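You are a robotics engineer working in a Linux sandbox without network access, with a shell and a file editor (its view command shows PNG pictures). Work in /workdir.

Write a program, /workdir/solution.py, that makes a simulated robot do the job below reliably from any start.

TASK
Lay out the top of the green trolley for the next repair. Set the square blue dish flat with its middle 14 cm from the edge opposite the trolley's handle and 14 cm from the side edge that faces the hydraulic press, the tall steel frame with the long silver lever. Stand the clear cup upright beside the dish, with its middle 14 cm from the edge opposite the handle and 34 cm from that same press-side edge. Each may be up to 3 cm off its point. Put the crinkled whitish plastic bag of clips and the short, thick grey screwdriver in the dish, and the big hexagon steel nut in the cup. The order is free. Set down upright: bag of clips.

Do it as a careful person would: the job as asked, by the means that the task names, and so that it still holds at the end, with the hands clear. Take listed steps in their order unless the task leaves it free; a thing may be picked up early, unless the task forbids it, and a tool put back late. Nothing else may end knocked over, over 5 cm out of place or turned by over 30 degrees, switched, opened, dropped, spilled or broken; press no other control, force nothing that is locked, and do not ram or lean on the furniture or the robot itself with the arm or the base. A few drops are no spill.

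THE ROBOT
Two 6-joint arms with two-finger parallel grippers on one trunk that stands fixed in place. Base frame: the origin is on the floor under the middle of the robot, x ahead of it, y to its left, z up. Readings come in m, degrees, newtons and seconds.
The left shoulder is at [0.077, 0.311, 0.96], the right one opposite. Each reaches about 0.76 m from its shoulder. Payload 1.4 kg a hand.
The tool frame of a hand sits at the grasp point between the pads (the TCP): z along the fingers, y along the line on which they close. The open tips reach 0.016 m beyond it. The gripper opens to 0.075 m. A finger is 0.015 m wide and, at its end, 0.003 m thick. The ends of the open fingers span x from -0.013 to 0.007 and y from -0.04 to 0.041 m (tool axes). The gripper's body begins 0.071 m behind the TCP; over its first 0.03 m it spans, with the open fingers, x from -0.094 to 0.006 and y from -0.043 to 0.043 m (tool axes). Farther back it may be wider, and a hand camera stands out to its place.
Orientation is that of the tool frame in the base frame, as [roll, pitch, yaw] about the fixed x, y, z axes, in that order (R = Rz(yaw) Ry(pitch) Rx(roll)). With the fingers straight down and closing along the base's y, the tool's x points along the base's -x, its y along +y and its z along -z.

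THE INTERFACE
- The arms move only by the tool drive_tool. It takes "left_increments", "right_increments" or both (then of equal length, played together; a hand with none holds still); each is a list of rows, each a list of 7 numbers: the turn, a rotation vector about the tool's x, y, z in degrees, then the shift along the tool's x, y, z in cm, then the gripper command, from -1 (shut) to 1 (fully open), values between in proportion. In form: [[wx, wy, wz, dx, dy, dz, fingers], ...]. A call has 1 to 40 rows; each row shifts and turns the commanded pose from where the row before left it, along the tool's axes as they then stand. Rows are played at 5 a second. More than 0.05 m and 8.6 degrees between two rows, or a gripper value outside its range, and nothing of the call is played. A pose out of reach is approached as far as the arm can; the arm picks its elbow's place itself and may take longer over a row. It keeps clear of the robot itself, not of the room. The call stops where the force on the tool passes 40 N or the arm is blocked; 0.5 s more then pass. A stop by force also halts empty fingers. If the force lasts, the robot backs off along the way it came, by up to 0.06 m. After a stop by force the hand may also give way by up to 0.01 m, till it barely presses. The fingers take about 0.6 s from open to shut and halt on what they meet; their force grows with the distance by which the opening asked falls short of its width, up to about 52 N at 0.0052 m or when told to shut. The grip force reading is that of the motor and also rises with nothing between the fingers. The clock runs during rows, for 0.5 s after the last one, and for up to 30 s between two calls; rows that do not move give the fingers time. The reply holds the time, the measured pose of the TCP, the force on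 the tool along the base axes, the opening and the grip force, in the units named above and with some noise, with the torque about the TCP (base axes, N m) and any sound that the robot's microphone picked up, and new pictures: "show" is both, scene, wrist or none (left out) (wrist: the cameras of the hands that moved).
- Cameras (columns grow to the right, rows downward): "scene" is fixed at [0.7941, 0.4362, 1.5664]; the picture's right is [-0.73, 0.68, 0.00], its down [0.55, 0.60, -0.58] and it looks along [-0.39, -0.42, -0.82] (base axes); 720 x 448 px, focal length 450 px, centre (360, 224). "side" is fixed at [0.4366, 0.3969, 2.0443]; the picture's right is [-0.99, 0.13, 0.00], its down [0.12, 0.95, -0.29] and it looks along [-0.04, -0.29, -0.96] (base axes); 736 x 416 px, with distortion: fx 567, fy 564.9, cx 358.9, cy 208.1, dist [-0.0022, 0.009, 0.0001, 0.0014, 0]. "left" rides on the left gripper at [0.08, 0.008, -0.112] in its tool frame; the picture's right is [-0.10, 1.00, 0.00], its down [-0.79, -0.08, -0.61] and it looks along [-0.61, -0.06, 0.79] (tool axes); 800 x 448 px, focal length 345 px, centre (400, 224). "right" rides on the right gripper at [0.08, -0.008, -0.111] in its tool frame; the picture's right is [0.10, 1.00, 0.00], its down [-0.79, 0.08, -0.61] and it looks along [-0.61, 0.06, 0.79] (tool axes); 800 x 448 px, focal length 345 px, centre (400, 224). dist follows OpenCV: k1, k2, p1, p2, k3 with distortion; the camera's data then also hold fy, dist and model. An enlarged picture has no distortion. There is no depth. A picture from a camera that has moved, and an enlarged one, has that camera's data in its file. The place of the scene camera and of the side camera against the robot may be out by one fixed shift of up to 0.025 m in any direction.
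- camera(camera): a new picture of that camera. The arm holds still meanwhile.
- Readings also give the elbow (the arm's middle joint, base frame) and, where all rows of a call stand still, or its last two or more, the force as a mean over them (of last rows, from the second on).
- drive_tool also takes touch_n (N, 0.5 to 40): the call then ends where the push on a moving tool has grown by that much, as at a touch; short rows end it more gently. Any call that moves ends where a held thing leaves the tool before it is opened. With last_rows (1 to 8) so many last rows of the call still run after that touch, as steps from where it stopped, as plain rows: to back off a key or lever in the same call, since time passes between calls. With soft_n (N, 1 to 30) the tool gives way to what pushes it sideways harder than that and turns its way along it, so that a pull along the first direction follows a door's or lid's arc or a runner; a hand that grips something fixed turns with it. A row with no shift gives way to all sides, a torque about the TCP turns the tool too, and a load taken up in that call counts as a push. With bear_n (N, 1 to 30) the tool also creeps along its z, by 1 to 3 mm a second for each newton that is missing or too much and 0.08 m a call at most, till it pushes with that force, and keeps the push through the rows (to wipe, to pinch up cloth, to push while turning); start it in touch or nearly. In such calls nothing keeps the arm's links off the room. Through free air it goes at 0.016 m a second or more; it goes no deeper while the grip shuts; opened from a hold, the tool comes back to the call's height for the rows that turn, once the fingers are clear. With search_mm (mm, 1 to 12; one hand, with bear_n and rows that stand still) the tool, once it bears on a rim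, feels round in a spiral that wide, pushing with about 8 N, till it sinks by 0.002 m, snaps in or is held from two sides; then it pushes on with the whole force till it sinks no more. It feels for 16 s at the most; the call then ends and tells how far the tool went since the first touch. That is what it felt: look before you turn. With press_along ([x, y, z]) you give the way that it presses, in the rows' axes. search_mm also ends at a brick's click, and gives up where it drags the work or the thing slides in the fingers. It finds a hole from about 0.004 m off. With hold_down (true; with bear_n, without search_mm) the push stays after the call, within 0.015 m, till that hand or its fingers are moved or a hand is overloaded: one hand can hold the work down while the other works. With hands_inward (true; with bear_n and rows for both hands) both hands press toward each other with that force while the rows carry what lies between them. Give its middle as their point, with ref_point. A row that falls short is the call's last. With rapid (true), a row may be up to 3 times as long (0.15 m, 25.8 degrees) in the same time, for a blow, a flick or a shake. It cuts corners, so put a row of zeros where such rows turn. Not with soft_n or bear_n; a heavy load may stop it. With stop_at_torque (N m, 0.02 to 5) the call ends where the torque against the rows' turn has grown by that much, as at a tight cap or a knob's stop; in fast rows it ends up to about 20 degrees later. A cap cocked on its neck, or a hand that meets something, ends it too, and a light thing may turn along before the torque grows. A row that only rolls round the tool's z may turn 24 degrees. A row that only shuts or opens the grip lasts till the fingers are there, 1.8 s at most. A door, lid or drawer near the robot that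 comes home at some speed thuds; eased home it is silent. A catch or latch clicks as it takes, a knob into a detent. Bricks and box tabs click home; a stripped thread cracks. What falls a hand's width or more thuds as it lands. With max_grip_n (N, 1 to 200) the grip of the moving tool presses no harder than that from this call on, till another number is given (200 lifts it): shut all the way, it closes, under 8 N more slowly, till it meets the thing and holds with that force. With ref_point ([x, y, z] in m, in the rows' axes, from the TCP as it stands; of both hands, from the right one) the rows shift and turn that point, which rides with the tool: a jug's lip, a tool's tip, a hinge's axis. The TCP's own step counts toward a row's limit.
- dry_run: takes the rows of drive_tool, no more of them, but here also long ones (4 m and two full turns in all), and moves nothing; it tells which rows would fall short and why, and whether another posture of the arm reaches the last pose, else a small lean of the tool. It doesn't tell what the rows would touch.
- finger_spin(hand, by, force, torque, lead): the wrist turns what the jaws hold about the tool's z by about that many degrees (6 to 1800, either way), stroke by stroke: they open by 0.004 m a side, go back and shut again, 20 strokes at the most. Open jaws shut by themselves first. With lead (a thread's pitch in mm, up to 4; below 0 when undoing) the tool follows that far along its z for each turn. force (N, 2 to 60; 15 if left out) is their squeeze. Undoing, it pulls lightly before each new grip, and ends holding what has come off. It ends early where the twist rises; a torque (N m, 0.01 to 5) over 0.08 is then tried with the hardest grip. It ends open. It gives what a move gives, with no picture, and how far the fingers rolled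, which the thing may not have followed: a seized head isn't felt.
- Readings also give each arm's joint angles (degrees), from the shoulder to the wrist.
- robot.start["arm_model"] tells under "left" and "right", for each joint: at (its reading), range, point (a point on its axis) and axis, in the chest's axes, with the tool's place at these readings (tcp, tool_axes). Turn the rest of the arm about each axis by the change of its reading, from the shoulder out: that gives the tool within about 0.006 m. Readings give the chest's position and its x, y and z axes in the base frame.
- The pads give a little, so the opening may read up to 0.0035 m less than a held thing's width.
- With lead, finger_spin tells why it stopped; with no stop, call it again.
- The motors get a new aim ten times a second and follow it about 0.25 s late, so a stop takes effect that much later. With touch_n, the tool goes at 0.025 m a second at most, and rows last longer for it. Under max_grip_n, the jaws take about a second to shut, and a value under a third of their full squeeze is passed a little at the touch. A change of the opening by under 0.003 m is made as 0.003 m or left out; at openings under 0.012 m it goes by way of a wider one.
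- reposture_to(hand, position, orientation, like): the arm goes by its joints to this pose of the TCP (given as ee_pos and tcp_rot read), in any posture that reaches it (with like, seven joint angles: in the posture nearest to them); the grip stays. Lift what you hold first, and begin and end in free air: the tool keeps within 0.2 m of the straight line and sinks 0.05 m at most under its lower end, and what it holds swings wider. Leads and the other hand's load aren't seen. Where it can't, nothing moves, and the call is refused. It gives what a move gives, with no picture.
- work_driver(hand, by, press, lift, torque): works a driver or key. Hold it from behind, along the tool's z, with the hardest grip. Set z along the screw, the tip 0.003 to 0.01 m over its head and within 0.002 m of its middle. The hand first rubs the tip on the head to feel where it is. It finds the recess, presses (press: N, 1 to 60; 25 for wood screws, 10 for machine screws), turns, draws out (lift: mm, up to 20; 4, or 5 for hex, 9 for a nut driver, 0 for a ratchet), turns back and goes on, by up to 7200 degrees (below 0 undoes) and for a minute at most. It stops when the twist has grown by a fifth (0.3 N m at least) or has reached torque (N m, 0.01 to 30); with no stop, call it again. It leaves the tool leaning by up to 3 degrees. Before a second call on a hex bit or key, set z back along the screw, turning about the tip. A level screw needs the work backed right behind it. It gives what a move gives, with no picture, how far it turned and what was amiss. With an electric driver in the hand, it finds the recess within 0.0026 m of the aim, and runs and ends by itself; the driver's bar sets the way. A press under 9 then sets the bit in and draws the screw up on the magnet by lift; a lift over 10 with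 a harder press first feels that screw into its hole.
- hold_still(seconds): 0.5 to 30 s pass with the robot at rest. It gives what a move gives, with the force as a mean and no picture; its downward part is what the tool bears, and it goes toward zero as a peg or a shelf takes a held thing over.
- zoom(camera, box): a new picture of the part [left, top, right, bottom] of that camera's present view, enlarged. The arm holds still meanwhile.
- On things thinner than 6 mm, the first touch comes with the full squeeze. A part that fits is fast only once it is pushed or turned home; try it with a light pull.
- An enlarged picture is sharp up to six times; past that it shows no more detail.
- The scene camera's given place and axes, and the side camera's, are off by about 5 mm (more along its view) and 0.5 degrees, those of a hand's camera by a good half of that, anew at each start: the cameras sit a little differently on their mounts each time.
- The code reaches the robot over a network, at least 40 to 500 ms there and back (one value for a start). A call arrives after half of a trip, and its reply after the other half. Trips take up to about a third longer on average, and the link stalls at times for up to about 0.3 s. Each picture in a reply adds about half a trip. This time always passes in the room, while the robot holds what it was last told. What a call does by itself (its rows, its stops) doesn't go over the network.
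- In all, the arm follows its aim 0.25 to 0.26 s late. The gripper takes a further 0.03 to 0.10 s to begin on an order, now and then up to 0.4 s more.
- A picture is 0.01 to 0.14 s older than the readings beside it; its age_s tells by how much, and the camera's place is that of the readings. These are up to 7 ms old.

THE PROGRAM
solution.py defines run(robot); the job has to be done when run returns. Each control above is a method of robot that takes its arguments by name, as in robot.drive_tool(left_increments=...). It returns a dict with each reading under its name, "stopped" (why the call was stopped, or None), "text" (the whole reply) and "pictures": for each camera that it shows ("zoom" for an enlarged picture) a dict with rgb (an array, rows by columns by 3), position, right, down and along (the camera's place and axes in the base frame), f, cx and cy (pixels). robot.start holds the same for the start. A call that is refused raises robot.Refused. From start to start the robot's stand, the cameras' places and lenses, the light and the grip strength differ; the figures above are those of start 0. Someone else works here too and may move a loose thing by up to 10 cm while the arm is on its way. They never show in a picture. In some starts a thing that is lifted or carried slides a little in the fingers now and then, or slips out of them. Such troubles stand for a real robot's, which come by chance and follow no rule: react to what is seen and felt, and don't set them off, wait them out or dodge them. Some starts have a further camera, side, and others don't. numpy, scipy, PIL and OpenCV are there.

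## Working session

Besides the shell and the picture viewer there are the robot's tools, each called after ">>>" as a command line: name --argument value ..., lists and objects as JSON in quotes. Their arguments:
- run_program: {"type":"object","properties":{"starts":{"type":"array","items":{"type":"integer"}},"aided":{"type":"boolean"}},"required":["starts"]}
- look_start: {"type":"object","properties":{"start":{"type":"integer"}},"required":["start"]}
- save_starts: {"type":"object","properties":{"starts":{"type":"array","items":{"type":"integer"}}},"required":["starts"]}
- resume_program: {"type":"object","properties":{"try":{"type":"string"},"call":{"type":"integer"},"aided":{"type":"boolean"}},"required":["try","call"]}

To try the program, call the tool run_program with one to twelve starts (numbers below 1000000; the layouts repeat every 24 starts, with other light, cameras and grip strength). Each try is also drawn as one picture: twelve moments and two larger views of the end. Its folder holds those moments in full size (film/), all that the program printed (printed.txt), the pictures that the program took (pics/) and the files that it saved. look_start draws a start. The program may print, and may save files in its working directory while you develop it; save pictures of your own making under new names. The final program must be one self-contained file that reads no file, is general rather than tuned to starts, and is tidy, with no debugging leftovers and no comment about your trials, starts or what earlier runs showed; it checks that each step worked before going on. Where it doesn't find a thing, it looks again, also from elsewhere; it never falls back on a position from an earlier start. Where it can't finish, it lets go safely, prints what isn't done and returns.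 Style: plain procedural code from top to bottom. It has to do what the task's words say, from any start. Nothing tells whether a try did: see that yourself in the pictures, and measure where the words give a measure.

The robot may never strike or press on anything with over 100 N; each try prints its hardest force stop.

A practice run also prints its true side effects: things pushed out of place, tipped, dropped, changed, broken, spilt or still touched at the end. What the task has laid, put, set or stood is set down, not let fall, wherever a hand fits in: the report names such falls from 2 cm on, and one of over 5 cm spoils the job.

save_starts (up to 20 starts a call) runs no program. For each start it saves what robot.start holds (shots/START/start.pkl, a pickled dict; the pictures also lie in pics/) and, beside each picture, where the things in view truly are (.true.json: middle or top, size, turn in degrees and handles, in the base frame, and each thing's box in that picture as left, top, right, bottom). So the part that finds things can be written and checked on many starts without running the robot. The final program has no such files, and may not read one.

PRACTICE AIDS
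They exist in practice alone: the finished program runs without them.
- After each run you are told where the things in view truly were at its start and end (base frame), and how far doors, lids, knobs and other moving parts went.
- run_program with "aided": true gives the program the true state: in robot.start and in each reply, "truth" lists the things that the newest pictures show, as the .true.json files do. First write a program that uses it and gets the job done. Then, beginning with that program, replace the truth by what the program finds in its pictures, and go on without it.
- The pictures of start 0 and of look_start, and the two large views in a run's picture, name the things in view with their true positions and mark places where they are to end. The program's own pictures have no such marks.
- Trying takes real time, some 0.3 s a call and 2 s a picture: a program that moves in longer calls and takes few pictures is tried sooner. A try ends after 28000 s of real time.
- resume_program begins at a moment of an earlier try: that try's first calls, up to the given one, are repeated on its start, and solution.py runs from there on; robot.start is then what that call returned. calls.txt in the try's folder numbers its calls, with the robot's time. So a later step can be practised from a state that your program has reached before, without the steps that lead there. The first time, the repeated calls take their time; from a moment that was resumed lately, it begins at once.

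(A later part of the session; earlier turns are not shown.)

```bash
cd /workdir && cat src/d_find.py src/e_arms.py
```

```text
# ---------------------------------------------------------------- finding the things

def silhouette(view, parts, grow=0):
    """Mask of what these convex point sets cover in the view."""
    mask = np.zeros(view["light"].shape, np.uint8)
    for points in parts:
        pixels = project(view, points.reshape(-1, 3))
        pixels = pixels[pixels[:, 0] > -1e4]
        if len(pixels) > 2:
            cv2.fillConvexPoly(mask, cv2.convexHull(np.int32(np.clip(pixels, -9e3, 9e3).round())), 1)
    return cv2.dilate(mask, np.ones((2 * grow + 1,) * 2)) > 0


def thing_parts(thing):
    return [placed(part.reshape(-1, 3), thing["place"]) for part in SHAPES[thing["shape"]]]


def walls(half_x, half_y, height, place):
    foot = placed(box_ring(-half_x, half_x, -half_y, half_y, 0), place)
    return [np.array([a, b, a + height * UP, b + height * UP]) for a, b in zip(foot, np.roll(foot, 1, 0))]


def add_colours(view, robot_parts):
    """Adds to a placed view how blue, yellow and pale its pixels are, and where the robot hides the top."""
    def ramp(value, width):
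        return np.clip(0.5 + value / width, 0, 1)

    _, g_b, light = view["paint"]
    view["blue"] = ramp(view["g_r"] - view["g_b"] - 0.4, 0.3)
    view["yellow"] = ramp(view["g_b"] - 1.0, 0.4)
    view["lit"] = ramp(view["light"] - light + 1.15, 0.3)
    view["pale"] = ramp(0.68 * g_b - view["g_b"], 0.4 * g_b) * (1 - view["blue"])
    view["hidden"] = silhouette(view, robot_parts, 4)
    inside = [box_ring(-TOP_HALF[0], TOP_HALF[0], -TOP_HALF[1], TOP_HALF[1], z) for z in (0, RIM_HEIGHT)]
    cells = np.vstack([skin(np.array(inside), 0.02), grid(*(np.linspace(-h, h, 20) for h in TOP_HALF), [0])])
    view["over top"] = silhouette(view, [cells])
    return view


def evidence(view, name, others):
    """Per pixel, from 1 (the colour of this thing) through 0 (no telling) to -1 (bare background)."""
    rim = silhouette(view, walls(*TOP_HALF, RIM_HEIGHT, [0, 0, 0, 0]))
    if name == "dish":
        says = view["blue"] * view["over top"] - (1 - view["blue"]) * (1 - view["pale"]) * (1 - view["yellow"]) * ~rim
    elif name == "carton":
        says = view["yellow"] - (1 - view["yellow"]) * (1 - view["pale"]) * view["lit"] * ~rim
    else:
        if "dish" in others:
            rim |= silhouette(view, walls(DISH_HALF, DISH_HALF, DISH_HEIGHT, others["dish"]["place"]))
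        says = (view["pale"] * view["lit"] - (1 - view["pale"]) * (1 - view["yellow"]) * ~rim) * view["over top"]
        known = [part for other, thing in others.items() if other != "dish" for part in thing_parts(thing)]
        says = np.where(silhouette(view, known, 2), np.minimum(says, 0), says)
    return np.float32(says * ~view["hidden"])


def outline(view, shape, place):
    """Points of a shape that make its outline in the view, and the way outward at each (pixels a metre)."""
    points, outward = [np.zeros((0, 3))], [np.zeros((0, 2))]
    for part in SHAPES[shape]:
        corners = part.reshape(-1, 3)
        pixels = project(view, placed(corners, place))
        if (pixels[:, 0] <= -1e4).any():
            continue
        hull = cv2.convexHull(np.float32(pixels), returnPoints=False).ravel()
        scale = view["f"] / ((place[:3] - view["p"]) @ view["R"][:, 2])
        lengths = np.r_[0, np.linalg.norm(pixels[np.roll(hull, -1)] - pixels[hull], axis=1).cumsum()]
        stops = np.linspace(0, lengths[-1], int(np.clip(lengths[-1] / (0.004 * scale), 8, 120)), endpoint=False)
        k = np.searchsorted(lengths, stops, "right") - 1
        a, b = hull[k], np.roll(hull, -1)[k]
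        share = ((stops - lengths[k]) / np.diff(lengths)[k])[:, None]
        points.append(corners[a] * (1 - share) + corners[b] * share)
        outward.append((pixels[b] - pixels[a])[:, ::-1] * [1, -1] / np.diff(lengths)[k, None] * scale)
    return np.vstack(points), np.vstack(outward)


def cup_mouth(view, places):
    """How well a thin bright ring, the cup's mouth, shows at each place."""
    step = max(0.003, 2.2 * np.linalg.norm(view["p"] - places[0, :3]) / view["f"])
    inner, on, outer = (project(view, placed(round_ring(r, r, CUP_HEIGHT, 36), places))
                        for r in CUP_MOUTH - 0.001 + np.array([-step, 0, step]))
    shine = view["light"] - view["g_b"]
    ridge = sample(shine, on) - np.maximum(sample(shine, inner), sample(shine, outer))
    return (np.clip(ridge / 0.15, -0.3, 1) * sample(~view["hidden"], on)).mean(-1)


def nut_face(view, places, says):
    """How well a bright ring round a dark hole, the nut's upper face, shows at each place."""
    hole, face, beyond = (project(view, placed(round_ring(r, r, NUT_HEIGHT, 12), places))
                          for r in (0.0035, 0.012, 0.0185))
    depth = sample(view["light"], face) - sample(view["light"], hole).mean(-1, keepdims=True)
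    bright = sample(says, face)
    edge = bright.mean(-1) - sample(says, beyond).mean(-1)
    return (np.clip(depth / 1.2, 0, 1) * np.maximum(bright, 0)).mean(-1) + 0.15 * edge


def cup_is_filled(views, things):
    """Whether something dark lies on the cup's even white floor, seen through its mouth or through its wall."""
    cup = things["cup"]["place"]
    spots = grid(*[np.arange(-0.03, 0.031, 0.002)] * 2, [0.004])
    spots = placed(spots[np.linalg.norm(spots[:, :2], axis=1) < 0.029], cup)
    others = [part for name in things if name not in ("cup", "nut", "dish") for part in thing_parts(things[name])]
    for view in views:
        pixels = project(view, spots)
        free = sample(~(view["hidden"] | silhouette(view, others, 3)), pixels) > 0.99
        at_mouth = spots + (view["p"] - spots) * CUP_HEIGHT / view["p"][2]
        beyond = np.linalg.norm(at_mouth[:, :2] - cup[:2], axis=1) - CUP_MOUTH
        for part in (free & (beyond < -0.006), free & (beyond > 0.006)):
            if part.sum() > 150 and np.ptp(np.percentile(sample(view["light"], pixels[part]), [5, 90])) > 0.4:
                return True
    return False


def rest_height(places, others):
    """The height of what lies under each place: the top's floor or the dish's."""
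    if "dish" not in others:
        return np.zeros(len(places))
    dish = others["dish"]["place"]
    return DISH_FLOOR * (np.abs((places[:, :2] - dish[:2]) @ yawed(dish[3])[:2, :2]).max(1) < DISH_HALF)


def fit_thing(views, name, shape, others, earlier):
    """The place where a shape best matches the views, with the mark that each view gives it."""
    says = [evidence(view, name, others) for view in views]
    body = SHAPES[shape][0].reshape(-1, 3)
    middle = (body.min(0) + body.max(0)) / 2
    spots = SKINS[shape][np.random.default_rng(0).choice(len(SKINS[shape]), 60)]
    spots = middle + (spots - middle) * np.linspace(0.6, 1, 60)[:, None]
    step = 0.003 if shape in ("cup", "nut") else 0.01
    headings = [0] if shape in ("cup", "nut") else np.arange(0, SYMMETRY[shape], 15)
    cells = grid(*(np.arange(-half + 0.01, half, step) for half in TOP_HALF))
    if earlier is not None and earlier["seen"]:
        cells = cells[np.linalg.norm(cells - earlier["place"][:2], axis=1) < 0.14]

    def full(trials):
        return np.c_[trials[:, :2], rest_height(trials, others), trials[:, 2]]

    def rough(trials):
        places = full(trials)
        if shape == "nut":
            return sum(nut_face(view, places, image) for view, image in zip(views, says))
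        points = placed(spots, places)
        return sum(sample(image, project(view, points)).mean(-1)
                   + (2 * cup_mouth(view, places) if shape == "cup" else 0) for view, image in zip(views, says))

    def close(trials, outlines, reaches):
        places, marks = full(trials), np.zeros((len(views), len(trials)))
        for k, (view, image, (points, outward)) in enumerate(zip(views, says, outlines)):
            if shape == "nut":
                marks[k] = nut_face(view, places, image)
            elif len(points):
                pixels = project(view, placed(points, places))
                edge = np.mean([sample(image, pixels - r * outward) - sample(image, pixels + r * outward)
                                for r in reaches], (0, 2)) / 2
                marks[k] = 0.5 * edge + cup_mouth(view, places) if shape == "cup" else edge
        return marks

    trials = np.vstack([np.c_[cells, np.full(len(cells), heading)] for heading in headings])
    values = np.concatenate([rough(chunk) for chunk in np.array_split(trials, 1 + len(trials) // 5000)])
    starts = [trials[values.argmax()]]
    if shape == "screwdriver":
        starts.append(starts[0] + [*(yawed(starts[0][2])[:2, 0] * -0.04), 180])
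    if earlier is not None:
        starts.append(earlier["place"][[0, 1, 3]])
    weights = np.array([1 / np.sqrt(np.linalg.norm(view["p"] - [*starts[-1][:2], 0.04])) for view in views])
    fits = []
    for best in starts:
        for reaches, spread in (((0.002, 0.005, 0.01), step * 0.6), ((0.0015, 0.003), 0.002)):
            outlines = [outline(view, shape, full(best[None])[0]) for view in views]
            swing = 0 if shape in ("cup", "nut") else spread * 1200
            best, value = climb(lambda t: weights @ close(t, outlines, reaches), best, [spread, spread, swing], 7, 80)
        fits.append((value, best, close(best[None], outlines, reaches)[:, 0]))
    _, best, marks = max(fits, key=lambda fit: fit[0])
    return {"shape": shape, "place": full(best[None])[0], "marks": marks}


def find_lever(views):
    """The two ends of the press's silver lever beside the top, and how clearly it shows."""
    def ends(trials):
        return np.stack([np.c_[np.full(len(trials), x), trials[:, k:k + 2]] for x, k in ((-0.2, 0), (0.3, 2))], 1)

    def band(trials):
        points = np.moveaxis(np.linspace(*np.moveaxis(ends(trials), 1, 0), 30), 0, 1)
        total = 0
        for view, image in zip(views, steel):
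            across = np.cross(points - view["p"], points[:, -1:] - points[:, :1])
            across /= np.linalg.norm(across, axis=-1, keepdims=True)
            left, on_left, on_right, right = (sample(image, project(view, points + k * across))
                                              for k in (-0.02, -0.005, 0.005, 0.02))
            total = total + ((on_left + on_right) / 2 - np.maximum(left, right)).mean(-1)
        return total

    steel = [np.float32((np.abs(view["paint"][1] - 0.385 - view["g_b"]) < 0.055)
                        & (np.abs(view["paint"][0] - 0.115 - view["g_r"]) < 0.07)
                        & (view["light"] > view["paint"][2] - 0.6)) for view in views]
    outs, heights = np.arange(0.28, 0.46, 0.012), np.arange(0.04, 0.3, 0.025)
    trials = np.vstack([grid(side * outs, heights, side * outs, heights) for side in (-1, 1)])
    trials = trials[np.abs(trials[:, 0] - trials[:, 2]) < 0.05]
    best, clarity = climb(band, trials[band(trials).argmax()], [0.006, 0.012, 0.006, 0.012])
    return ends(best[None])[0], clarity


def fit_fingers(view, gap):
    """How far the fingertips lie from where a hand camera (told in the tool frame) expects them, or None."""
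    corners = np.array([[0.007, 0.0065, -0.0065], [0.007, 0.0028, 0.013], [0.007, 0, 0.013],
                        [-0.0065, 0, 0.013], [-0.019, 0, -0.0015]]) + [0, gap / 2, 0]
    counts = (14, 5, 10, 8)
    edge = np.vstack([np.linspace(a, b, n) for a, b, n in zip(corners, corners[1:], counts)])
    points = np.vstack([edge * [1, side, 1] for side in (-1, 1)])
    along = np.vstack([side * np.diff(project(view, corners * [1, side, 1]), axis=0).repeat(counts, 0)
                       for side in (-1, 1)])
    outward = along[:, ::-1] * [-1, 1] / np.linalg.norm(along, axis=1, keepdims=True)
    shade = np.sqrt(view["rgb"][..., 1])

    def contrast(shifts, reach):
        pixels = project(view, points + shifts[:, None])
        steps = np.tanh((sample(shade, pixels + reach * outward) - sample(shade, pixels - reach * outward)) / 5)
        return steps.reshape(len(shifts), 2, -1).mean(2)

    trials = grid(*[np.arange(-0.009, 0.0091, 0.001)] * 3)
    shift, _ = climb(lambda t: contrast(t, 1.2).mean(1), trials[contrast(trials, 2.5).mean(1).argmax()], [0.001] * 3)
    return shift if contrast(shift[None], 1.2).min() > 0.55 and np.abs(shift).max() < 0.012 else None


# ---------------------------------------------------------------- the arms

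JOINTS = [0, 1, 3, 4, 5, 6]
FRICTION = np.array([0.2, 0.6, 0.45, 0.35, 0.35, 0.35])   # degrees by which each joint trails its aim
FINGERS_DOWN = np.diag([-1.0, 1.0, -1.0])
FULL_GAP = 0.075


def make_arm(start, side, base):
    """An arm with its chain of joints told in the trolley frame; base is the base frame's pose there."""
    model = start["arm_model"][side]
    chest = base @ frame(start["chest position"], np.transpose(start["chest axes"]))
    axes = np.array(model["axis"])[JOINTS] @ chest[:3, :3].T
    chain = {"at": np.array(model["at"])[JOINTS], "range": np.array(model["range"])[JOINTS].T + [[1.5], [-1.5]],
             "axis": axes / np.linalg.norm(axes, axis=1, keepdims=True),
             "point": posed(np.array(model["point"])[JOINTS], chest),
             "tool": chest @ frame(model["tcp"], turn(turn_of(np.transpose(model["tool_axes"]))))}
    arm = {"side": side, "told": chain, "true": chain, "chest": chest[:3, :3], "fingers": 1.0,
           "sightings": [], "tip shifts": []}
    read(arm, start)
    arm["aim"] = arm["angles"]
    outward = 1 if side == "left" else -1
    arm["rest"] = chest @ frame([0.25, 0.38 * outward, 0.055], FINGERS_DOWN)
    return arm


def read(arm, reply):
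    arm["angles"] = np.array(reply[arm["side"] + "_joint angles"])[JOINTS]
    arm["gap"] = reply[arm["side"] + "_finger_gap"]
    arm["push"] = reply[arm["side"] + "_contact_force"][2]


def forward(chain, angles):
    """The tool's pose, its change for a degree of each joint, and the joints' places."""
    link, axes, points = frame(np.zeros(angles.shape[:-1] + (3,)), np.eye(3)), [], []
    for k, (axis, point) in enumerate(zip(chain["axis"], chain["point"])):
        axes.append(link[..., :3, :3] @ axis)
        points.append(link[..., :3, :3] @ point + link[..., :3, 3])
        swing = turn(np.multiply.outer(angles[..., k] - chain["at"][k], axis))
        link = link @ frame(point - swing @ point, swing)
    tool, axes, points = link @ chain["tool"], np.stack(axes, -2), np.stack(points, -2)
    rates = np.concatenate([np.radians(np.cross(axes, tool[..., None, :3, 3] - points)), axes], -1)
    return tool, np.swapaxes(rates, -1, -2), points


def inverse(chain, goal, angles, rounds=22):
    """The joint angles within range that come nearest to a pose (or each of a stack), and by what they miss it."""
    weights, (low, high) = np.repeat([1, 0.0018], 3), chain["range"]
    angles = np.broadcast_to(angles, goal.shape[:-2] + (6,))
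    for _ in range(rounds):
        tool, rates, _ = forward(chain, angles)
        miss, rates = pose_gap(tool, goal) * weights, rates * weights[:, None]
        pull = (miss[..., None, :] @ rates)[..., 0, :]
        free = ~((angles <= low) & (pull < 0) | (angles >= high) & (pull > 0))
        rates = rates * free[..., None, :]
        step = np.linalg.solve(np.swapaxes(rates, -1, -2) @ rates + 2e-8 * np.eye(6), (pull * free)[..., None])[..., 0]
        angles = np.clip(angles + step / np.maximum(1, np.abs(step).max(-1, keepdims=True) / 20), low, high)
        if np.abs(step).max() < 0.01:
            break
    return angles, np.linalg.norm(miss, axis=-1)


def reach_margin(arm, poses):
    """Degrees that the joints have left at each pose; below zero where it is out of reach.

    Those of the elbow count less toward its stretched end, where the hand is hard to steer."""
    chain = arm["true"]
    angles, miss = inverse(chain, poses, chain["at"] * [0, 1, 1, 1, 1, 0])
    left = np.minimum((angles - chain["range"][0]) / [1, 1, 4, 1, 1, 1], chain["range"][1] - angles)
    return np.where(miss < 0.001, left.min(-1), -1)


def hand_pose(arm):
    return forward(arm["true"], arm["angles"])[0]


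def attitude(arm, pose):
    """Heading, lean and roll of the hand against the chest."""
    return Rotation.from_matrix(arm["chest"].T @ pose[:3, :3] @ FINGERS_DOWN).as_euler("ZYX", degrees=True)


def between(arm, start, end, shares):
    """Poses on the straight way between two, turning the way round that the wrist allows."""
    shares = np.asarray(shares)[:, None]
    angles = (1 - shares) * attitude(arm, start) + shares * attitude(arm, end)
    axes = arm["chest"] @ Rotation.from_euler("ZYX", angles, degrees=True).as_matrix() @ FINGERS_DOWN
    return frame((1 - shares) * start[:3, 3] + shares * end[:3, 3], axes)


def calibrate(arms):
    """Corrects the arms' chains by the poses at which their cameras have truly been seen to be."""
    doubt = np.r_[[0.025] * 3, np.tile(np.repeat([2.5, 0.003, 1.0], [6, 3, 3]), len(arms))]
    noise = np.repeat([0.0015, 0.3], 3)
    rows, sides = [np.diag(1 / doubt)], [np.zeros(len(doubt))]
    for k, arm in enumerate(arms):
        for angles, camera in arm["sightings"]:
            tool, rates, _ = forward(arm["told"], angles)
            row = np.zeros((6, len(doubt)))
            row[:3, :3] = np.eye(3)
            row[:, 3 + 12 * k:15 + 12 * k] = np.hstack([rates, np.kron(np.eye(2), tool[:3, :3])])
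            rows.append(row / noise[:, None])
            sides.append(pose_gap(tool, camera @ np.linalg.inv(camera_mount(arm))) / noise)
    errors = np.linalg.lstsq(np.vstack(rows), np.concatenate(sides), rcond=None)[0]
    for k, arm in enumerate(arms):
        told, shift, own = arm["told"], errors[:3], errors[3 + 12 * k:15 + 12 * k]
        true = {**told, "at": told["at"] - own[:6], "point": told["point"] + shift,
                "tool": frame(shift, np.eye(3)) @ told["tool"] @ frame(own[6:9], turn(own[9:]))}
        for angles, camera in arm["sightings"][-1:]:
            seen = camera @ np.linalg.inv(camera_mount(arm))
            true["tool"] = true["tool"] @ np.linalg.inv(forward(true, angles)[0]) @ seen
        arm["true"] = true


def camera_mount(arm):
    """The pose of the hand's camera against its fingers."""
    shift = np.median(arm["tip shifts"], 0) if arm["tip shifts"] else np.zeros(3)
    return frame(-shift, np.eye(3)) @ arm["mount"]


def arm_parts(arm):
    """Convex point sets that cover the links and the hand."""
    tool, _, points = forward(arm["true"], arm["angles"])
    ball = grid(*[[-1, -0.3, 0.3, 1]] * 3)
    ball *= 0.06 / np.linalg.norm(ball, axis=1, keepdims=True)
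    links = [np.vstack([a + ball, b + ball]) for a, b in zip(points[1:4], points[2:5])]
    return [posed(part.reshape(-1, 3), tool) for part in hand_parts(arm["gap"])] + links


def play(robot, arm, aims, **options):
    """Plays joint aims as rows of the tool; returns the last reply."""
    for first in range(0, len(aims), 40):
        poses = forward(arm["told"], np.vstack([arm["aim"], aims[first:first + 40]]))[0]
        steps = np.linalg.inv(poses[:-1]) @ poses[1:]
        rows = np.c_[turn_of(steps[:, :3, :3]), 100 * steps[:, :3, 3], np.full(len(steps), arm["fingers"])]
        reply = robot.drive_tool(**{arm["side"] + "_increments": rows.tolist()}, **options)
        read(arm, reply)
        arm["aim"] = aims[first:first + 40][-1]
        if reply["stopped"] or np.abs(arm["aim"] - arm["angles"]).max() > 6:
            arm["aim"] = arm["angles"]
            break
    return reply


def drive(robot, arm, poses, stride=0.026, **options):
    """Takes the hand through poses, aiming ahead by what each joint's friction holds back; False if stopped."""
    way = [hand_pose(arm)]
    for pose in poses:
        swing = np.abs(attitude(arm, pose) - attitude(arm, way[-1])).sum()
        count = int(max(np.linalg.norm(pose_gap(way[-1], pose)[:3]) / stride, swing / min(4.5, 250 * stride))) + 2
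        shares = np.arange(1, count + 1) / count
        way += list(between(arm, way[-1], pose, shares * shares * (3 - 2 * shares)))
    angles, aims = arm["angles"], [arm["aim"]]
    lead = np.clip(arm["aim"] - angles, -FRICTION - 0.8, FRICTION + 0.8)
    for pose in way[1:]:
        step = inverse(arm["true"], pose, angles)[0] - angles
        angles = angles + step
        lead = np.clip(lead + 3 * step, np.minimum(lead, -FRICTION), np.maximum(lead, FRICTION))
        row = pose_gap(*forward(arm["told"], np.array([aims[-1], angles + lead]))[0])
        pieces = 1 + int(max(np.linalg.norm(row[:3]) / 0.046, np.linalg.norm(row[3:]) / 8))
        aims += list(np.linspace(aims[-1], angles + lead, pieces + 1)[1:])
    return not play(robot, arm, np.array(aims[1:]), **options)["stopped"]


def settle(robot, arm, pose, within=0.0025):
    """Corrects the hand's pose till it is this near; False if it stays well off."""
    for _ in range(4):
        now = hand_pose(arm)
        shift, swing = np.linalg.norm(pose_gap(now, pose).reshape(2, 3), axis=1)
        if shift < within and swing < 3:
            break
        if not drive(robot, arm, [pose if swing > 2 else frame(pose[:3, 3], now[:3, :3])], 0.008):
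            return False
    return np.linalg.norm(pose_gap(hand_pose(arm), pose)[:3]) < within + 0.005


def set_fingers(robot, arm, gap, **options):
    arm["fingers"] = 2 * gap / FULL_GAP - 1
    return play(robot, arm, np.array([arm["aim"]] * 3), **options)
```

```bash
cd /workdir && cat src/f_look.py src/g_plan.py
```

```text
# ---------------------------------------------------------------- looking

NAMES = ("dish", "carton", "cup", "nut", "bag", "screwdriver")
LEAST_MARK = {"dish": 0.15, "carton": 0.15, "cup": 0.45, "nut": 0.7, "bag": 0.25, "screwdriver": 0.3}


def zoom_box(view):
    """The part of a fixed camera's picture that holds the top and what stands on it."""
    corners = project(view, grid([-0.28, 0.28], [-0.3, 0.3], [0, 0.08]))
    height, width = view["light"].shape
    return np.clip(np.r_[corners.min(0), corners.max(0)], 0, [width, height] * 2).astype(int).tolist()


def set_up(robot, start):
    """Finds the trolley and the press, maps the top's floor and places the cameras against it; None if it can't."""
    wide = {camera: make_view(picture) for camera, picture in start["pictures"].items()}
    fixed = [camera for camera in wide if camera not in ("left", "right")]
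    trolley, handle = max((find_trolley(wide[camera]) for camera in fixed), key=lambda found: found[1])
    if handle < 30:
        trolley, handle = max((find_trolley(view) for view in wide.values()), key=lambda found: found[1])
    if handle < 30:
        return None
    base = np.linalg.inv(frame_at(trolley))
    wide = {camera: seen_from(view, base @ camera_pose(view)) for camera, view in wide.items()}
    cells = map_points().shape[:2]
    bench = {"robot": robot, "base": base, "things": {}, "fixed": {}, "lever": [], "misses": [], "cleared for": None,
             "arms": [make_arm(start, side, base) for side in ("left", "right")],
             "floor": {"pattern": np.zeros(cells, np.float32), "known": np.zeros(cells, bool)}}
    rims = []
    for camera in fixed:
        view = make_view(robot.zoom(camera=camera, box=zoom_box(wide[camera]))["pictures"]["zoom"])
        told = base @ camera_pose(view)
        rims.append((*fit_rim(seen_from(view, told)), camera, told))
    for view, quality, camera, told in sorted(rims, key=lambda rim: -rim[1]):
        if bench["fixed"]:
            view = register(bench["floor"], seen_from(view, told), 0.02, 1.5)
        if view is not None and (bench["fixed"] or quality > 0.12):
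            extend_map(bench["floor"], view)
            bench["fixed"][camera] = {"box": zoom_box(wide[camera]), "pose": camera_pose(view)}
            wide[camera] = seen_from(wide[camera], camera_pose(view) @ np.linalg.inv(told) @ camera_pose(wide[camera]))
    if not bench["fixed"]:
        return None
    for arm in bench["arms"]:
        arm["mount"] = np.linalg.inv(hand_pose(arm)) @ camera_pose(wide[arm["side"]])
    hands = [place_hand_view(bench, arm, wide[arm["side"]]) for arm in bench["arms"]]
    lever, clarity = find_lever([wide[camera] for camera in bench["fixed"]] + [view for view in hands if view])
    if clarity < 0.2:
        return None
    bench["press side"] = np.sign(lever[0, 1])
    lever = lever + np.outer([-0.1, 0.4], lever[1] - lever[0])
    bench["lever"] = [np.vstack([end + round_ring(0.014, 0.014, 0, 8)[:, ::-1] for end in lever])]
    return bench


def place_hand_view(bench, arm, view):
    """Places a hand's picture by the floor's pattern and corrects the arm by it; None where it can't."""
    if arm["gap"] > 0.02 and arm["fingers"] > -1 and len(arm["tip shifts"]) < 5:
        shift = fit_fingers(seen_from(view, arm["mount"]), arm["gap"])
        arm["tip shifts"] += [] if shift is None else [shift]
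    view = seen_from(view, hand_pose(arm) @ camera_mount(arm))
    for doubt in ((0.005, 1.5), (0.015, 4)) if arm["sightings"] else ((0.02, 4),):
        registered = register(bench["floor"], view, *doubt)
        if registered is not None:
            arm["sightings"].append((arm["angles"], camera_pose(registered)))
            calibrate(bench["arms"])
            return registered
    return None


def look(bench, arms, fixed=True):
    """New views, placed and coloured, from the cameras of these hands and from the fixed ones."""
    robot, views = bench["robot"], []
    for arm in arms:
        picture = play(robot, arm, arm["aim"][None], show="wrist")["pictures"][arm["side"]]
        view = place_hand_view(bench, arm, make_view(picture))
        arm["sighted"] = view is not None
        if view is not None:
            other = [part for each in bench["arms"] if each is not arm for part in arm_parts(each)]
            views.append(add_colours(view, arm_parts(arm)[:3] + other + bench["lever"]))
    for camera, known in bench["fixed"].items() if fixed else ():
        view = seen_from(make_view(robot.zoom(camera=camera, box=known["box"])["pictures"]["zoom"]), known["pose"])
        extend_map(bench["floor"], view)
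        views.append(add_colours(view, [part for arm in bench["arms"] for part in arm_parts(arm)] + bench["lever"]))
    return views


def locate(bench, views, names):
    """Brings the places of these things up to date; returns those that are no longer where they were."""
    things, moved = bench["things"], []
    for name in names if views else ():
        earlier = things.get(name)
        found = fit_thing(views, name, name, {key: things[key] for key in things if key != name}, earlier)
        if found["marks"].max() < LEAST_MARK[name]:
            if name == "nut" and is_seen(bench, "cup") and cup_is_filled(views, things):
                found["place"] = things["cup"]["place"].copy()
            else:
                if earlier is not None:
                    earlier["seen"] = False
                continue
        if earlier is not None:
            swing = wrapped(found["place"][3] - earlier["place"][3], SYMMETRY[name])
            found["place"][3] = earlier["place"][3] + swing
            if np.linalg.norm(found["place"][:2] - earlier["place"][:2]) > 0.012 or abs(swing) > 12:
                moved.append(name)
        things[name] = {**found, "seen": True}
    return moved


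def is_seen(bench, name):
    return name in bench["things"] and bench["things"][name]["seen"]


# ---------------------------------------------------------------- planning

# Where the fingers pinch each thing (in its own frame, closing along y) and at every how many degrees round it,
# how wide they open to take it, by how much to let it go, the openings at which they hold it, and with what force.
GRIPS = {
    "dish": {"spots": [(x, 0.097, 0.0165) for x in (0, -0.03, 0.03)], "every": 90,
             "take": 0.03, "free": 0.02, "held": (0.001, 0.012), "force": 40},
    "cup": {"spots": [(0, 0.0405, 0.087)], "every": 15,
            "take": 0.026, "free": 0.024, "held": (0.001, 0.01), "force": 14},
    "bag": {"spots": [(x, 0, 0.058) for x in (0, -0.015, 0.015)], "every": 360,
            "take": FULL_GAP, "free": FULL_GAP, "held": (0.025, 0.062), "force": 14},
    "screwdriver": {"spots": [(x, 0, 0.015) for x in (-0.018, -0.03, -0.005)], "every": 360,
                    "take": 0.058, "free": 0.054, "held": (0.025, 0.047), "force": 25},
    "nut": {"spots": [(0, 0, 0.025)], "every": 30,
            "take": 0.05, "free": 0.037, "held": (0.021, 0.035), "force": 30},
}
PINCH = np.array([0, 0, 0.008])   # in the tool frame
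ROOM_HALF, ROOM_CELL, ROOM_LEVEL = 0.4, 0.0025, 0.003
ENOUGH, AMPLE = 0.002, 0.02
LIFTS = (0.018, 0.045, 0.06, 0.12, 0.15)


def map_room(bench, left_out):
    """For each height, the level distance to the nearest obstacle that reaches up to it."""
    rim = np.array([box_ring(-TOP_HALF[0], TOP_HALF[0], -TOP_HALF[1], TOP_HALF[1], RIM_HEIGHT)] * 2)
    posts = grid(*(np.r_[-half + np.arange(0, 0.022, 0.002), half - np.arange(0, 0.022, 0.002)] for half in TOP_HALF),
                 [RIM_HEIGHT])
    points = [skin(rim, 0.002), posts]
    for name, thing in bench["things"].items():
        if name not in left_out:
            with_flap = [1, 1, 1.5 if name == "carton" else 1]
            points.append(placed(SKINS[thing["shape"]] * with_flap, thing["place"]))
    points = np.vstack(points)
    places = np.arange(-ROOM_HALF, ROOM_HALF, ROOM_CELL) + ROOM_CELL / 2
    heights = np.zeros((len(places), len(places)))
    np.maximum.at(heights, tuple(((points[:, :2] + ROOM_HALF) / ROOM_CELL).astype(int).T), points[:, 2])
    heights[places > TOP_HALF[0] + 0.015] = 0.21
    heights[:, places * bench["press side"] > TOP_HALF[1] + 0.035] = 0.22
    levels = []
    for level in np.arange(0, 0.23, ROOM_LEVEL):
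        free = np.uint8(heights < max(level - 0.002, 0.005))
        levels.append(cv2.distanceTransform(free, cv2.DIST_L2, 5) - cv2.distanceTransform(1 - free, cv2.DIST_L2, 5))
    return (np.minimum(levels, 200) - 0.5) * ROOM_CELL


def clearance(room, points, poses):
    """The least level distance between these points and any obstacle, at each of a stack of poses."""
    least = []
    for chunk in np.array_split(poses, 1 + len(poses) // 200):
        cells = (posed(points, chunk) + [ROOM_HALF, ROOM_HALF, 0]) / [ROOM_CELL, ROOM_CELL, ROOM_LEVEL]
        i, j, k = np.moveaxis(np.clip(cells.astype(int), 0, np.roll(room.shape, -1) - 1), -1, 0)
        least.append(room[k, i, j].min(-1))
    return np.concatenate(least)


def hand_points(gap):
    return np.vstack([skin(part, 0.005 if k < 2 else 0.012) for k, part in enumerate(hand_parts(gap))])


def thing_points(shape):
    """Points on a thing's sides and sole."""
    parts = SHAPES[shape]
    soles = [skin(np.array([part[0], part[0] * 0 + part[0].mean(0)]), 0.012) for part in parts]
    return np.vstack([skin(part, 0.007) for part in parts] + soles)


def holds_on(shape):
    """Poses of the hand against a thing in which it can hold it, and how much each is disliked."""
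    grip, holds, dislikes = GRIPS[shape], [], []
    headings = (0,) if shape == "nut" else (0, 180)
    for (k, spot), around, heading, lean in itertools.product(
            enumerate(grip["spots"]), range(0, 360, grip["every"]), headings, (10, 20, 30, 40)):
        axes = yawed(heading) @ turn([0, -lean, 0]) @ FINGERS_DOWN
        holds.append(frame_at([0, 0, 0, around]) @ frame(spot - axes @ PINCH, axes))
        dislikes.append(0.003 * (k > 0) + (0.001 if shape == "nut" else 0.00008) * abs(lean - 18))
    return np.array(holds), np.array(dislikes)


def plan_carry(room, arm, shape, hold, start, goal):
    """The lowest roomy way for the hand that takes a thing from above one place to above another.

    Returns its worth and its poses, or None."""
    back = np.linalg.inv(hold)
    points = np.vstack([hand_points(GRIPS[shape]["held"][1]), posed(thing_points(shape), back)])
    aside = np.cross(UP, goal[:3] - start[:3])
    aside /= np.linalg.norm(aside) + 1e-9
    ways = []
    for lift in LIFTS:
        first, last = (raised(frame_at(place), max(0, lift - place[2])) @ hold for place in (start, goal))
        middle = ((first + last) @ back)[:3, 3] / 2
        for offset, turned in itertools.product((0, -0.02, 0.02, -0.045, 0.045, -0.08, 0.08), (0.5, 0, 1)):
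            halfway = between(arm, first, last, [turned])[0] @ back
            via = frame(middle + offset * aside, halfway[:3, :3]) @ hold
            poses = np.vstack([between(arm, a, b, np.linspace(0, 1, 8)) for a, b in ((first, via), (via, last))])
            room_left = clearance(room, points, raised(poses, -0.01))
            if room_left[1:].min() > min(ENOUGH, max(room_left[0], -ENOUGH)):
                worth = (np.minimum(room_left, AMPLE).mean() + min(room_left.min(), AMPLE)
                         - 0.15 * lift - 0.02 * abs(offset) - 0.001 * (turned != 0.5))
                ways.append((worth, [first, via, last], poses))
    for worth, way, poses in sorted(ways, key=lambda way: -way[0])[:4]:
        if reach_margin(arm, poses).min() >= 0:
            return worth, way
    return None


def plan_move(bench, name, goals, dislikes, least=ENOUGH, in_hand=None):
    """The best arm, hold, goal and way to bring a thing to one of the goals, or None.

    least is the room that the hand needs where it takes the thing; in_hand is the arm and the hold
    where the thing has already been taken up."""
    shape, place = bench["things"][name]["shape"], bench["things"][name]["place"]
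    thing = frame_at(place)
    pick_map, room = map_room(bench, [name]), map_room(bench, [name] + contents(bench, name))
    taking, freeing = hand_points(GRIPS[shape]["take"]), hand_points(GRIPS[shape]["free"])
    goal_room = clearance(room, thing_points(shape), frame_at(goals))
    goals, dislikes, goal_room = (each[goal_room > ENOUGH] for each in (goals, dislikes, goal_room))
    options = []
    for arm in bench["arms"] if in_hand is None else in_hand[:1]:
        if in_hand is None:
            holds, hold_dislikes = holds_on(shape)
            pick_room = clearance(pick_map, taking, thing @ holds)
            pick_reach = np.minimum(reach_margin(arm, thing @ holds), reach_margin(arm, raised(thing @ holds, 0.045)))
            for missed in bench["misses"]:
                if missed["name"] == name and missed["arm"] is arm:
                    hold_dislikes += 0.015 * (np.linalg.norm(pose_gap(holds, missed["hold"])[:, 3:], axis=1) < 12)
        else:
            holds, hold_dislikes, pick_room, pick_reach = in_hand[1][None], np.zeros(1), np.ones(1), np.full(1, 10)
        h, g = np.nonzero(((pick_room > least) & (pick_reach >= 0))[:, None] & np.ones(len(goals), bool))
        if len(h) == 0:
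            continue
        puts = frame_at(goals[g]) @ holds[h]
        rooms = np.minimum([pick_room[h], clearance(room, freeing, puts), goal_room[g]], AMPLE)
        reach = np.minimum(pick_reach[h], reach_margin(arm, raised(puts, 0.02)))
        worth = (rooms.min(0) + 0.5 * rooms.sum(0) + 0.0009 * np.minimum(reach, 10) - hold_dislikes[h] - dislikes[g]
                 - (0.0003 if name == "dish" else 0.00003) * np.abs(wrapped(goals[g, 3] - place[3])))
        options += [(worth[k], arm, holds[h[k]], goals[g[k]])
                    for k in np.flatnonzero((rooms[1] > ENOUGH) & (reach >= 0))]
    plans = []
    for worth, arm, hold, goal in sorted(options, key=lambda option: -option[0])[:30]:
        carry = plan_carry(room, arm, shape, hold, place, goal)
        if carry is not None:
            plans.append({"worth": worth + carry[0], "name": name, "arm": arm, "hold": hold,
                          "goal": goal, "way": carry[1], "home": home_spot(bench, name)})
        if len(plans) == 4:
            break
    return max(plans, key=lambda plan: plan["worth"], default=None)


# ---------------------------------------------------------------- the job

ORDER = ("dish", "bag", "screwdriver", "cup", "nut")
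HOMES = {"bag": "dish", "screwdriver": "dish", "nut": "cup"}
FROM_PRESS_SIDE = {"dish": 0.14, "cup": 0.34}
FROM_FAR_EDGE = 0.14
NEAR_ENOUGH = 0.014


def asked_spot(bench, name):
    edge = TOP_HALF + RIM_HALF_WIDTH
    return np.array([FROM_FAR_EDGE - edge[0], bench["press side"] * (edge[1] - FROM_PRESS_SIDE[name])])


def home_spot(bench, name):
    """Where the thing that is to hold this one stands, as a shift of a place."""
    return bench["things"][HOMES[name]]["place"] * [1, 1, 0, 0] if name in HOMES else np.zeros(4)


def is_in(bench, name, home):
    things = bench["things"]
    if name not in things or home not in things:
        return False
    inverse_home = np.linalg.inv(frame_at(things[home]["place"]))
    if home == "cup":
        return np.linalg.norm(posed(things[name]["place"][None, :3], inverse_home)[0, :2]) < CUP_FOOT
    points = posed(placed(SKINS[things[name]["shape"]], things[name]["place"]), inverse_home)
    return np.abs(points[:, :2]).max() < DISH_HALF + 0.003


def contents(bench, home):
    return [name for name in HOMES if home in FROM_PRESS_SIDE and is_in(bench, name, home)]


def is_done(bench, name):
    if not is_seen(bench, name):
        return False
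    if name in HOMES:
        return is_in(bench, name, HOMES[name])
    return np.linalg.norm(bench["things"][name]["place"][:2] - asked_spot(bench, name)) < NEAR_ENOUGH


def goals_of(bench, name):
    """The places at which a thing may end, and how much each is disliked."""
    things = bench["things"]
    if name not in HOMES:
        headings = np.arange(0, 360, 90 if name == "dish" else 15)
        return grid(*asked_spot(bench, name)[:, None], [0], headings), np.zeros(len(headings))
    home = things[HOMES[name]]["place"]
    if name == "nut":
        return grid(*home[:2, None], [CUP_HEIGHT + 0.02], np.arange(0, 360, 30)), np.zeros(12)
    waiting = [other for other in ("bag", "screwdriver")
               if other != name and other in things and not is_in(bench, other, "dish")]
    goals = np.array([[*placed(np.array([[0, side * y, DISH_FLOOR]]), home + [0, 0, 0, heading])[0], home[3] + heading]
                      for heading in range(0, 360, 90) for side in (-1, 1)
                      for y in ((0.05,) if waiting else (0.056, 0.05, 0.044, 0.038, 0.025, 0))])
    dislikes = np.zeros(len(goals))
    for other in waiting:
        dislikes -= 0.25 * np.linalg.norm(goals[:, :2] - things[other]["place"][:2], axis=1)
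    return goals, dislikes


def deep_in_cup(above, hold):
    """The lowest place for the nut, from one above the cup's middle, at which the opened fingers clear the wall."""
    points = posed(hand_points(GRIPS["nut"]["free"]), frame_at(above * [0, 0, 0, 1]) @ hold)
    shifts = grid(*[np.arange(-0.012, 0.013, 0.002)] * 2)
    outside = np.linalg.norm(points[:, :2] + shifts[:, None], axis=-1) > CUP_MOUTH - 0.005
    heights = CUP_HEIGHT + 0.003 - np.where(outside, points[:, 2], 1).min(1)
    best = np.argmin(heights + 0.2 * np.linalg.norm(shifts, axis=1))
    return np.r_[above[:2] + shifts[best], heights[best], above[3]]


def spare_places(bench, name, keep_from=None):
    """Free places on the top's floor near a thing, farther than it is from a spot, and how much each is disliked."""
    things = bench["things"]
    place = things[name]["place"]
    goals = place * [1, 1, 0, 1] + grid(*[np.arange(-0.15, 0.16, 0.03)] * 2, [0], [0])
    good = (np.abs(goals[:, :2]) < TOP_HALF).all(1)
    good &= rest_height(goals, {key: things[key] for key in things if key != name}) == 0
    if keep_from is not None:
        good &= np.linalg.norm(goals[:, :2] - keep_from[:2], axis=1) > np.linalg.norm((place - keep_from)[:2]) + 0.05
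    return goals[good], 0.15 * np.linalg.norm(goals[good, :2] - place[:2], axis=1)


def plan_clearing(bench, name):
    """A plan that sets another thing aside so that this one can be brought home, or None."""
    things = bench["things"]
    for spot in (things[name]["place"], goals_of(bench, name)[0].mean(0)):
        others = [other for other in ORDER if other != name and is_seen(bench, other)]
        for other in sorted(others, key=lambda other: np.linalg.norm((things[other]["place"] - spot)[:2]))[:2]:
            plan = plan_move(bench, other, *spare_places(bench, other, spot))
            if plan is not None:
                after = {**bench, "things": {**things, other: {**things[other], "place": plan["goal"]}}}
                if plan_move(after, name, *goals_of(after, name)) is not None:
                    return plan
    return None


def plan_next(bench):
    """The plan for the first waiting thing that can be brought home, else for one that is in its way; or None."""
    waiting = [name for name in ORDER if not is_done(bench, name)
               and is_seen(bench, name) and is_seen(bench, HOMES.get(name, name))]
    waiting.sort(key=lambda name: name != bench["cleared for"])
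    for name in waiting:
        plan = plan_move(bench, name, *goals_of(bench, name))
        if plan is not None:
            return plan
    for name in waiting:
        plan = plan_move(bench, name, *goals_of(bench, name), least=-ENOUGH) or plan_clearing(bench, name)
        if plan is not None:
            bench["cleared for"] = name
            return plan
    return None
```

```bash
cd /workdir && cat src/h_act.py dev/tail.py dev/build.sh
```

```text
# ---------------------------------------------------------------- handling

TRAVEL_HEIGHT = 0.19
MOST_MOVES = 24


def at_height(pose, height):
    return raised(pose, max(0, height - pose[2, 3]))


def park(robot, arm):
    """Takes the empty hand straight up and back to its place beside the work."""
    pose = hand_pose(arm)
    if np.linalg.norm(pose_gap(pose, arm["rest"])[:3]) < 0.04:
        return
    if pose[2, 3] < TRAVEL_HEIGHT:
        drive(robot, arm, [raised(pose, 0.035)], 0.008)
        drive(robot, arm, [at_height(pose, TRAVEL_HEIGHT + 0.01)], 0.02)
    arm["fingers"] = 1.0
    drive(robot, arm, [arm["rest"]])


def second_sight(robot):
    """The start's readings and pictures taken anew, with both arms swung out of the cameras' way."""
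    sight = {**robot.start, "pictures": {}}
    for side in ("left", "right"):
        park(robot, make_arm(robot.start, side, np.eye(4)))
    for camera in robot.start["pictures"]:
        reply = robot.camera(camera=camera)
        sight = {**sight, **reply, "pictures": {**sight["pictures"], **reply["pictures"]}}
    return sight


def vantage(bench, spot):
    """An arm and a pose of its hand from which its camera looks down on a spot."""
    options = []
    for arm, short in itertools.product(bench["arms"], np.arange(0.05, 0.4, 0.05)):
        way = spot - arm["true"]["point"][0, :2]
        axes = yawed(np.degrees(np.arctan2(way[1], way[0]))) @ turn([0, -30, 0]) @ FINGERS_DOWN
        pose = frame([*(spot - short * way / np.linalg.norm(way)), TRAVEL_HEIGHT + 0.03], axes)
        options.append((min(reach_margin(arm, pose), 4) - 10 * short - np.linalg.norm(way), arm, pose))
    return max(options, key=lambda option: option[0])[1:]


def survey(bench):
    """Finds everything afresh with both hands out of the way, and looks from above for what is missing."""
    robot, things = bench["robot"], bench["things"]
    for arm in bench["arms"]:
        park(robot, arm)
    for thing in things.values():
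        thing["seen"] = False
    locate(bench, look(bench, bench["arms"]), NAMES)
    spots = [things[name]["place"][:2] for name in ORDER if name in things and not is_seen(bench, name)]
    for spot in spots + list(grid([-0.11, 0.11], [-0.12, 0.12])):
        if all(is_seen(bench, name) for name in ORDER):
            break
        arm, pose = vantage(bench, spot)
        drive(robot, arm, [pose])
        locate(bench, look(bench, [arm]), [name for name in NAMES if not is_seen(bench, name)])
        park(robot, arm)


def take(bench, plan):
    """Comes down on a thing, looking again on the way, and shuts the fingers; returns the hold, or None."""
    robot, things, name, arm = bench["robot"], bench["things"], plan["name"], plan["arm"]
    shape = things[name]["shape"]
    grip = GRIPS[shape]

    def grasp():
        return frame_at(things[name]["place"]) @ plan["hold"]

    def missed():
        bench["misses"].append(plan)

    above = SKINS[shape][:, 2].max() + things[name]["place"][2] + 0.035
    sighted = False
    for height, stride in ((TRAVEL_HEIGHT, 0.026), (above, 0.015)):
        if not drive(robot, arm, [at_height(grasp(), height)], stride):
            return missed()
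        if locate(bench, look(bench, [arm]), NAMES):
            return None
        sighted |= arm["sighted"]
        arm["fingers"] = 2 * grip["take"] / FULL_GAP - 1
    if not (sighted and is_seen(bench, name) and settle(robot, arm, at_height(grasp(), above - 0.008))
            and drive(robot, arm, [raised(grasp(), 0.004)], 0.006, touch_n=16)):
        return missed()
    look(bench, [arm], fixed=False)
    if not settle(robot, arm, grasp()):
        return missed()
    set_fingers(robot, arm, 0, max_grip_n=grip["force"])
    if not is_held(arm, shape):
        set_fingers(robot, arm, grip["take"])
        return missed()
    return np.linalg.inv(frame_at(things[name]["place"])) @ hand_pose(arm)


def is_held(arm, shape):
    least, most = GRIPS[shape]["held"]
    return least <= arm["gap"] <= most


def ride_along(bench, name, arm, hold):
    """Tells a held thing and its contents at the places to which the hand has brought them."""
    things, pose = bench["things"], hand_pose(arm) @ np.linalg.inv(hold)
    old = things[name]["place"]
    swing = wrapped(np.degrees(np.arctan2(pose[1, 0], pose[0, 0])) - old[3])
    change = frame_at([*pose[:3, 3], old[3] + swing]) @ np.linalg.inv(frame_at(old))
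    for each in [name] + contents(bench, name):
        place = things[each]["place"]
        things[each]["place"] = np.r_[posed(place[None, :3], change)[0], place[3] + swing]


def carry(bench, plan, hold):
    """Carries the held thing to above its goal, planning anew where the room has changed.

    Returns the place at which to set it down, or None where it has slipped out."""
    robot, things, name, arm = bench["robot"], bench["things"], plan["name"], plan["arm"]
    shape = things[name]["shape"]
    others = [each for each in NAMES if each not in [name] + contents(bench, name)]
    for _ in range(4):
        first, *rest = (pose @ np.linalg.inv(plan["hold"]) @ hold for pose in plan["way"])
        arrived = (drive(robot, arm, [raised(first, 0.003)], 0.008) and is_held(arm, shape)
                   and drive(robot, arm, rest, 0.018))
        ride_along(bench, name, arm, hold)
        if not is_held(arm, shape):
            return None
        moved = locate(bench, look(bench, [arm]), others)
        ride_along(bench, name, arm, hold)
        if arrived and not moved:
            return plan["goal"] + home_spot(bench, name) - plan["home"]
        plan = (plan_move(bench, name, *goals_of(bench, name), in_hand=(arm, hold))
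                or plan_move(bench, name, *spare_places(bench, name), in_hand=(arm, hold)))
        if plan is None:
            break
    return things[name]["place"] * [1, 1, 0, 1]


def set_down(robot, arm, pose):
    """Lowers the hand to a pose, at the end in short steps till what it holds is borne, and stops pressing."""
    height = hand_pose(arm)[2, 3] - pose[2, 3]
    settle(robot, arm, raised(pose, height), 0.004)
    if height > 0.025 and drive(robot, arm, [raised(pose, 0.019)], 0.008, touch_n=16):
        settle(robot, arm, raised(pose, 0.016), 0.003)
    for height in (0.007, 0.001, -0.003):
        if not drive(robot, arm, [raised(pose, height)], 0.004):
            break
        held_up = hand_pose(arm)[2, 3] - pose[2, 3] - height
        if arm["push"] + 1000 * held_up > 10:
            break
    play(robot, arm, arm["angles"][None])


def move(bench, plan):
    """Takes a thing up, carries it, sets it down and lets go."""
    robot, name, arm = bench["robot"], plan["name"], plan["arm"]
    hold = take(bench, plan)
    if hold is None:
        return
    shape = bench["things"][name]["shape"]
    goal = carry(bench, plan, hold)
    if goal is not None:
        if goal[2] > CUP_HEIGHT:
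            goal = deep_in_cup(goal, hold)
        set_down(robot, arm, frame_at(goal) @ hold)
        ride_along(bench, name, arm, hold)
    set_fingers(robot, arm, GRIPS[shape]["free"])


def run(robot):
    bench = set_up(robot, robot.start) or set_up(robot, second_sight(robot))
    if bench is None:
        print("Nothing is done: the trolley or the press beside it wasn't found.")
        return
    survey(bench)
    for _ in range(MOST_MOVES):
        plan = plan_next(bench)
        if plan is None:
            break
        move(bench, plan)
        survey(bench)
    for name in ORDER:
        if not is_done(bench, name):
            print(f"Not done: the {name}", "isn't in its place." if is_seen(bench, name) else "wasn't found.")


# ================= development logging
import pickle, time, traceback
np.set_printoptions(precision=3, suppress=True, linewidth=250)
_LOG, _OUT, _B = [], open('trace.txt', 'w'), {}
_NM = {'dish':'weight tray','cup':'mixing cup','bag':'bag of clips','screwdriver':'stubby screwdriver','nut':'nut','carton':'open carton'}
def _say(*a):
    print('[%d]' % (len(_LOG) - 1), *a, file=_OUT, flush=True)
def _truth(r):
    return {n: t for n in _NM for t in r.get('truth', []) if t['name'] == _NM[n] and 'centre' in t}
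def _pack(r):
    r = dict(r)
    r['pictures'] = {c: {**p, 'rgb': cv2.imencode('.png', np.asarray(p['rgb']), [cv2.IMWRITE_PNG_COMPRESSION, 1])[1]} for c, p in (r.get('pictures') or {}).items()}
    return r
class _Spy:
    def __init__(s, robot):
        s.robot, s.start, s.Refused = robot, robot.start, robot.Refused
        _LOG.append(('start', {}, _pack(robot.start)))
        for t in robot.start.get('truth', []):
            if t['name'] == 'tool trolley top tray': _B['c0'] = np.array(t['top'])
        _B['truth'] = _truth(robot.start)
    def __getattr__(s, name):
        def call(**k):
            r = getattr(s.robot, name)(**k)
            _LOG.append((name, k, _pack(r)))
            extra = [l for l in r['text'].split('\n') if not l.startswith(('left', 'right', 'chest', 'clock')) and 'times' not in l and 'stops so far' not in l and 'stopped in' not in l and l.strip()]
            extra = [l for l in extra if 'stops so far' not in l and l.strip() not in str(r['stopped'])]
            if r['stopped'] or extra: _say('  !!', name, r['stopped'], extra)
            if r.get('pictures'):
                for n, t in _truth(r).items():
                    o = _B['truth'].get(n)
                    if o is None or np.abs(np.subtract(o['centre'], t['centre'])).max() > 0.0015 or abs(o['tilt'] - t['tilt']) > 1.5 or abs(o['yaw'] - t['yaw']) > 3:
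                        _say('     truth', n, np.array(t['centre']) - _B.get('c0', 0), 'yaw', t['yaw'], 'tilt', t['tilt'], 'foot %.3f' % (t['foot_top_z'][0] - 0.725))
                        _B['truth'][n] = t
            return r
        return call
def _wrap(name, after):
    f = globals()[name]
    def g(*a, **k):
        out = f(*a, **k)
        try: after(out, *a, **k)
        except Exception: _say('log error', traceback.format_exc())
        return out
    globals()[name] = g
def _last():
    return [r for n, k, r in _LOG if 'clock' in r][-1]
def _drive(out, robot, arm, poses, *a, **k):
    p = hand_pose(arm); e = -pose_gap(p, poses[-1]); r = _last(); h = arm['side']
    _say('drive', h[0], 't%.0f' % r['clock'], poses[-1][:3, 3], attitude(arm, poses[-1]).round(), 'err', (e[:3] * 1000).round(1), e[3:].round(1), 'F', r[h + '_contact_force'], 'gap', arm['gap'], '' if out else 'STOPPED')
def _fingers(out, robot, arm, gap, **k):
    _say('fingers', gap, k, '->', arm['gap'], out[arm['side'] + '_grip_force'], hand_pose(arm)[:3, 3])
def _locate(out, bench, views, names):
    _B['bench'] = bench
    parts = []
    for n in names:
        t = bench['things'].get(n)
        if t is None: parts.append(n + ' NONE'); continue
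        tr = _B['truth'].get(n)
        where = ((t['place'][:2] + _B['c0'][:2] - tr['centre'][:2]) * 1000).round().astype(int) if tr and 'c0' in _B else t['place'][:2]
        parts.append('%s%s%s%s' % (t['shape'][:3] + t['shape'][len(n):][:4], '' if t['seen'] else '?', str(where).replace(' ', ',').replace(',,', ',').replace('[,', '['), '/'.join('%d' % (100 * m) for m in t['marks'])))
    _say('locate', len(views), *parts, 'MOVED %s' % out if out else '')
def _plan(out, bench, name, *a, **k):
    if out is None: return _say('PLAN', name, None)
    a = out['arm']; pick = frame_at(bench['things'][name]['place']) @ out['hold']; put = frame_at(out['goal']) @ out['hold']
    _say('PLAN', name, bench['things'][name]['place'], a['side'], 'pick', pick[:3, 3], attitude(a, pick)[:2].round(), 'put', put[:3, 3], attitude(a, put)[:2].round(), 'via', out['way'][1][:3, 3])
_place_hand_view = place_hand_view
def place_hand_view(bench, arm, view):
    before = hand_pose(arm); out = _place_hand_view(bench, arm, view); e = pose_gap(before, hand_pose(arm))
    _say('  hand view', arm['side'][0], None if out is None else (out['matches'], round(float(out['share']), 2)), (e[:3] * 1000).round(1), e[3:].round(1), len(arm['tip shifts']))
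    return out
_wrap('cup_is_filled', lambda out, *a: _say('cup filled', out)); _wrap('drive', _drive); _wrap('set_fingers', _fingers); _wrap('locate', _locate); _wrap('plan_move', _plan)
_run = run
def run(robot):
    t0 = time.time()
    try:
        _run(_Spy(robot))
    except Exception:
        _say(traceback.format_exc()); print(traceback.format_exc()[-600:])
    pickle.dump(_LOG, open('log.pkl', 'wb'))
    print('calls', len(_LOG), 'real %.0f' % (time.time() - t0))
#!/bin/sh
cd /workdir
if [ "$1" = final ]; then cat src/*.py > solution.py; else cat src/*.py dev/tail.py $1 > solution.py; fi
python3 -m py_compile solution.py && wc -l solution.py
```

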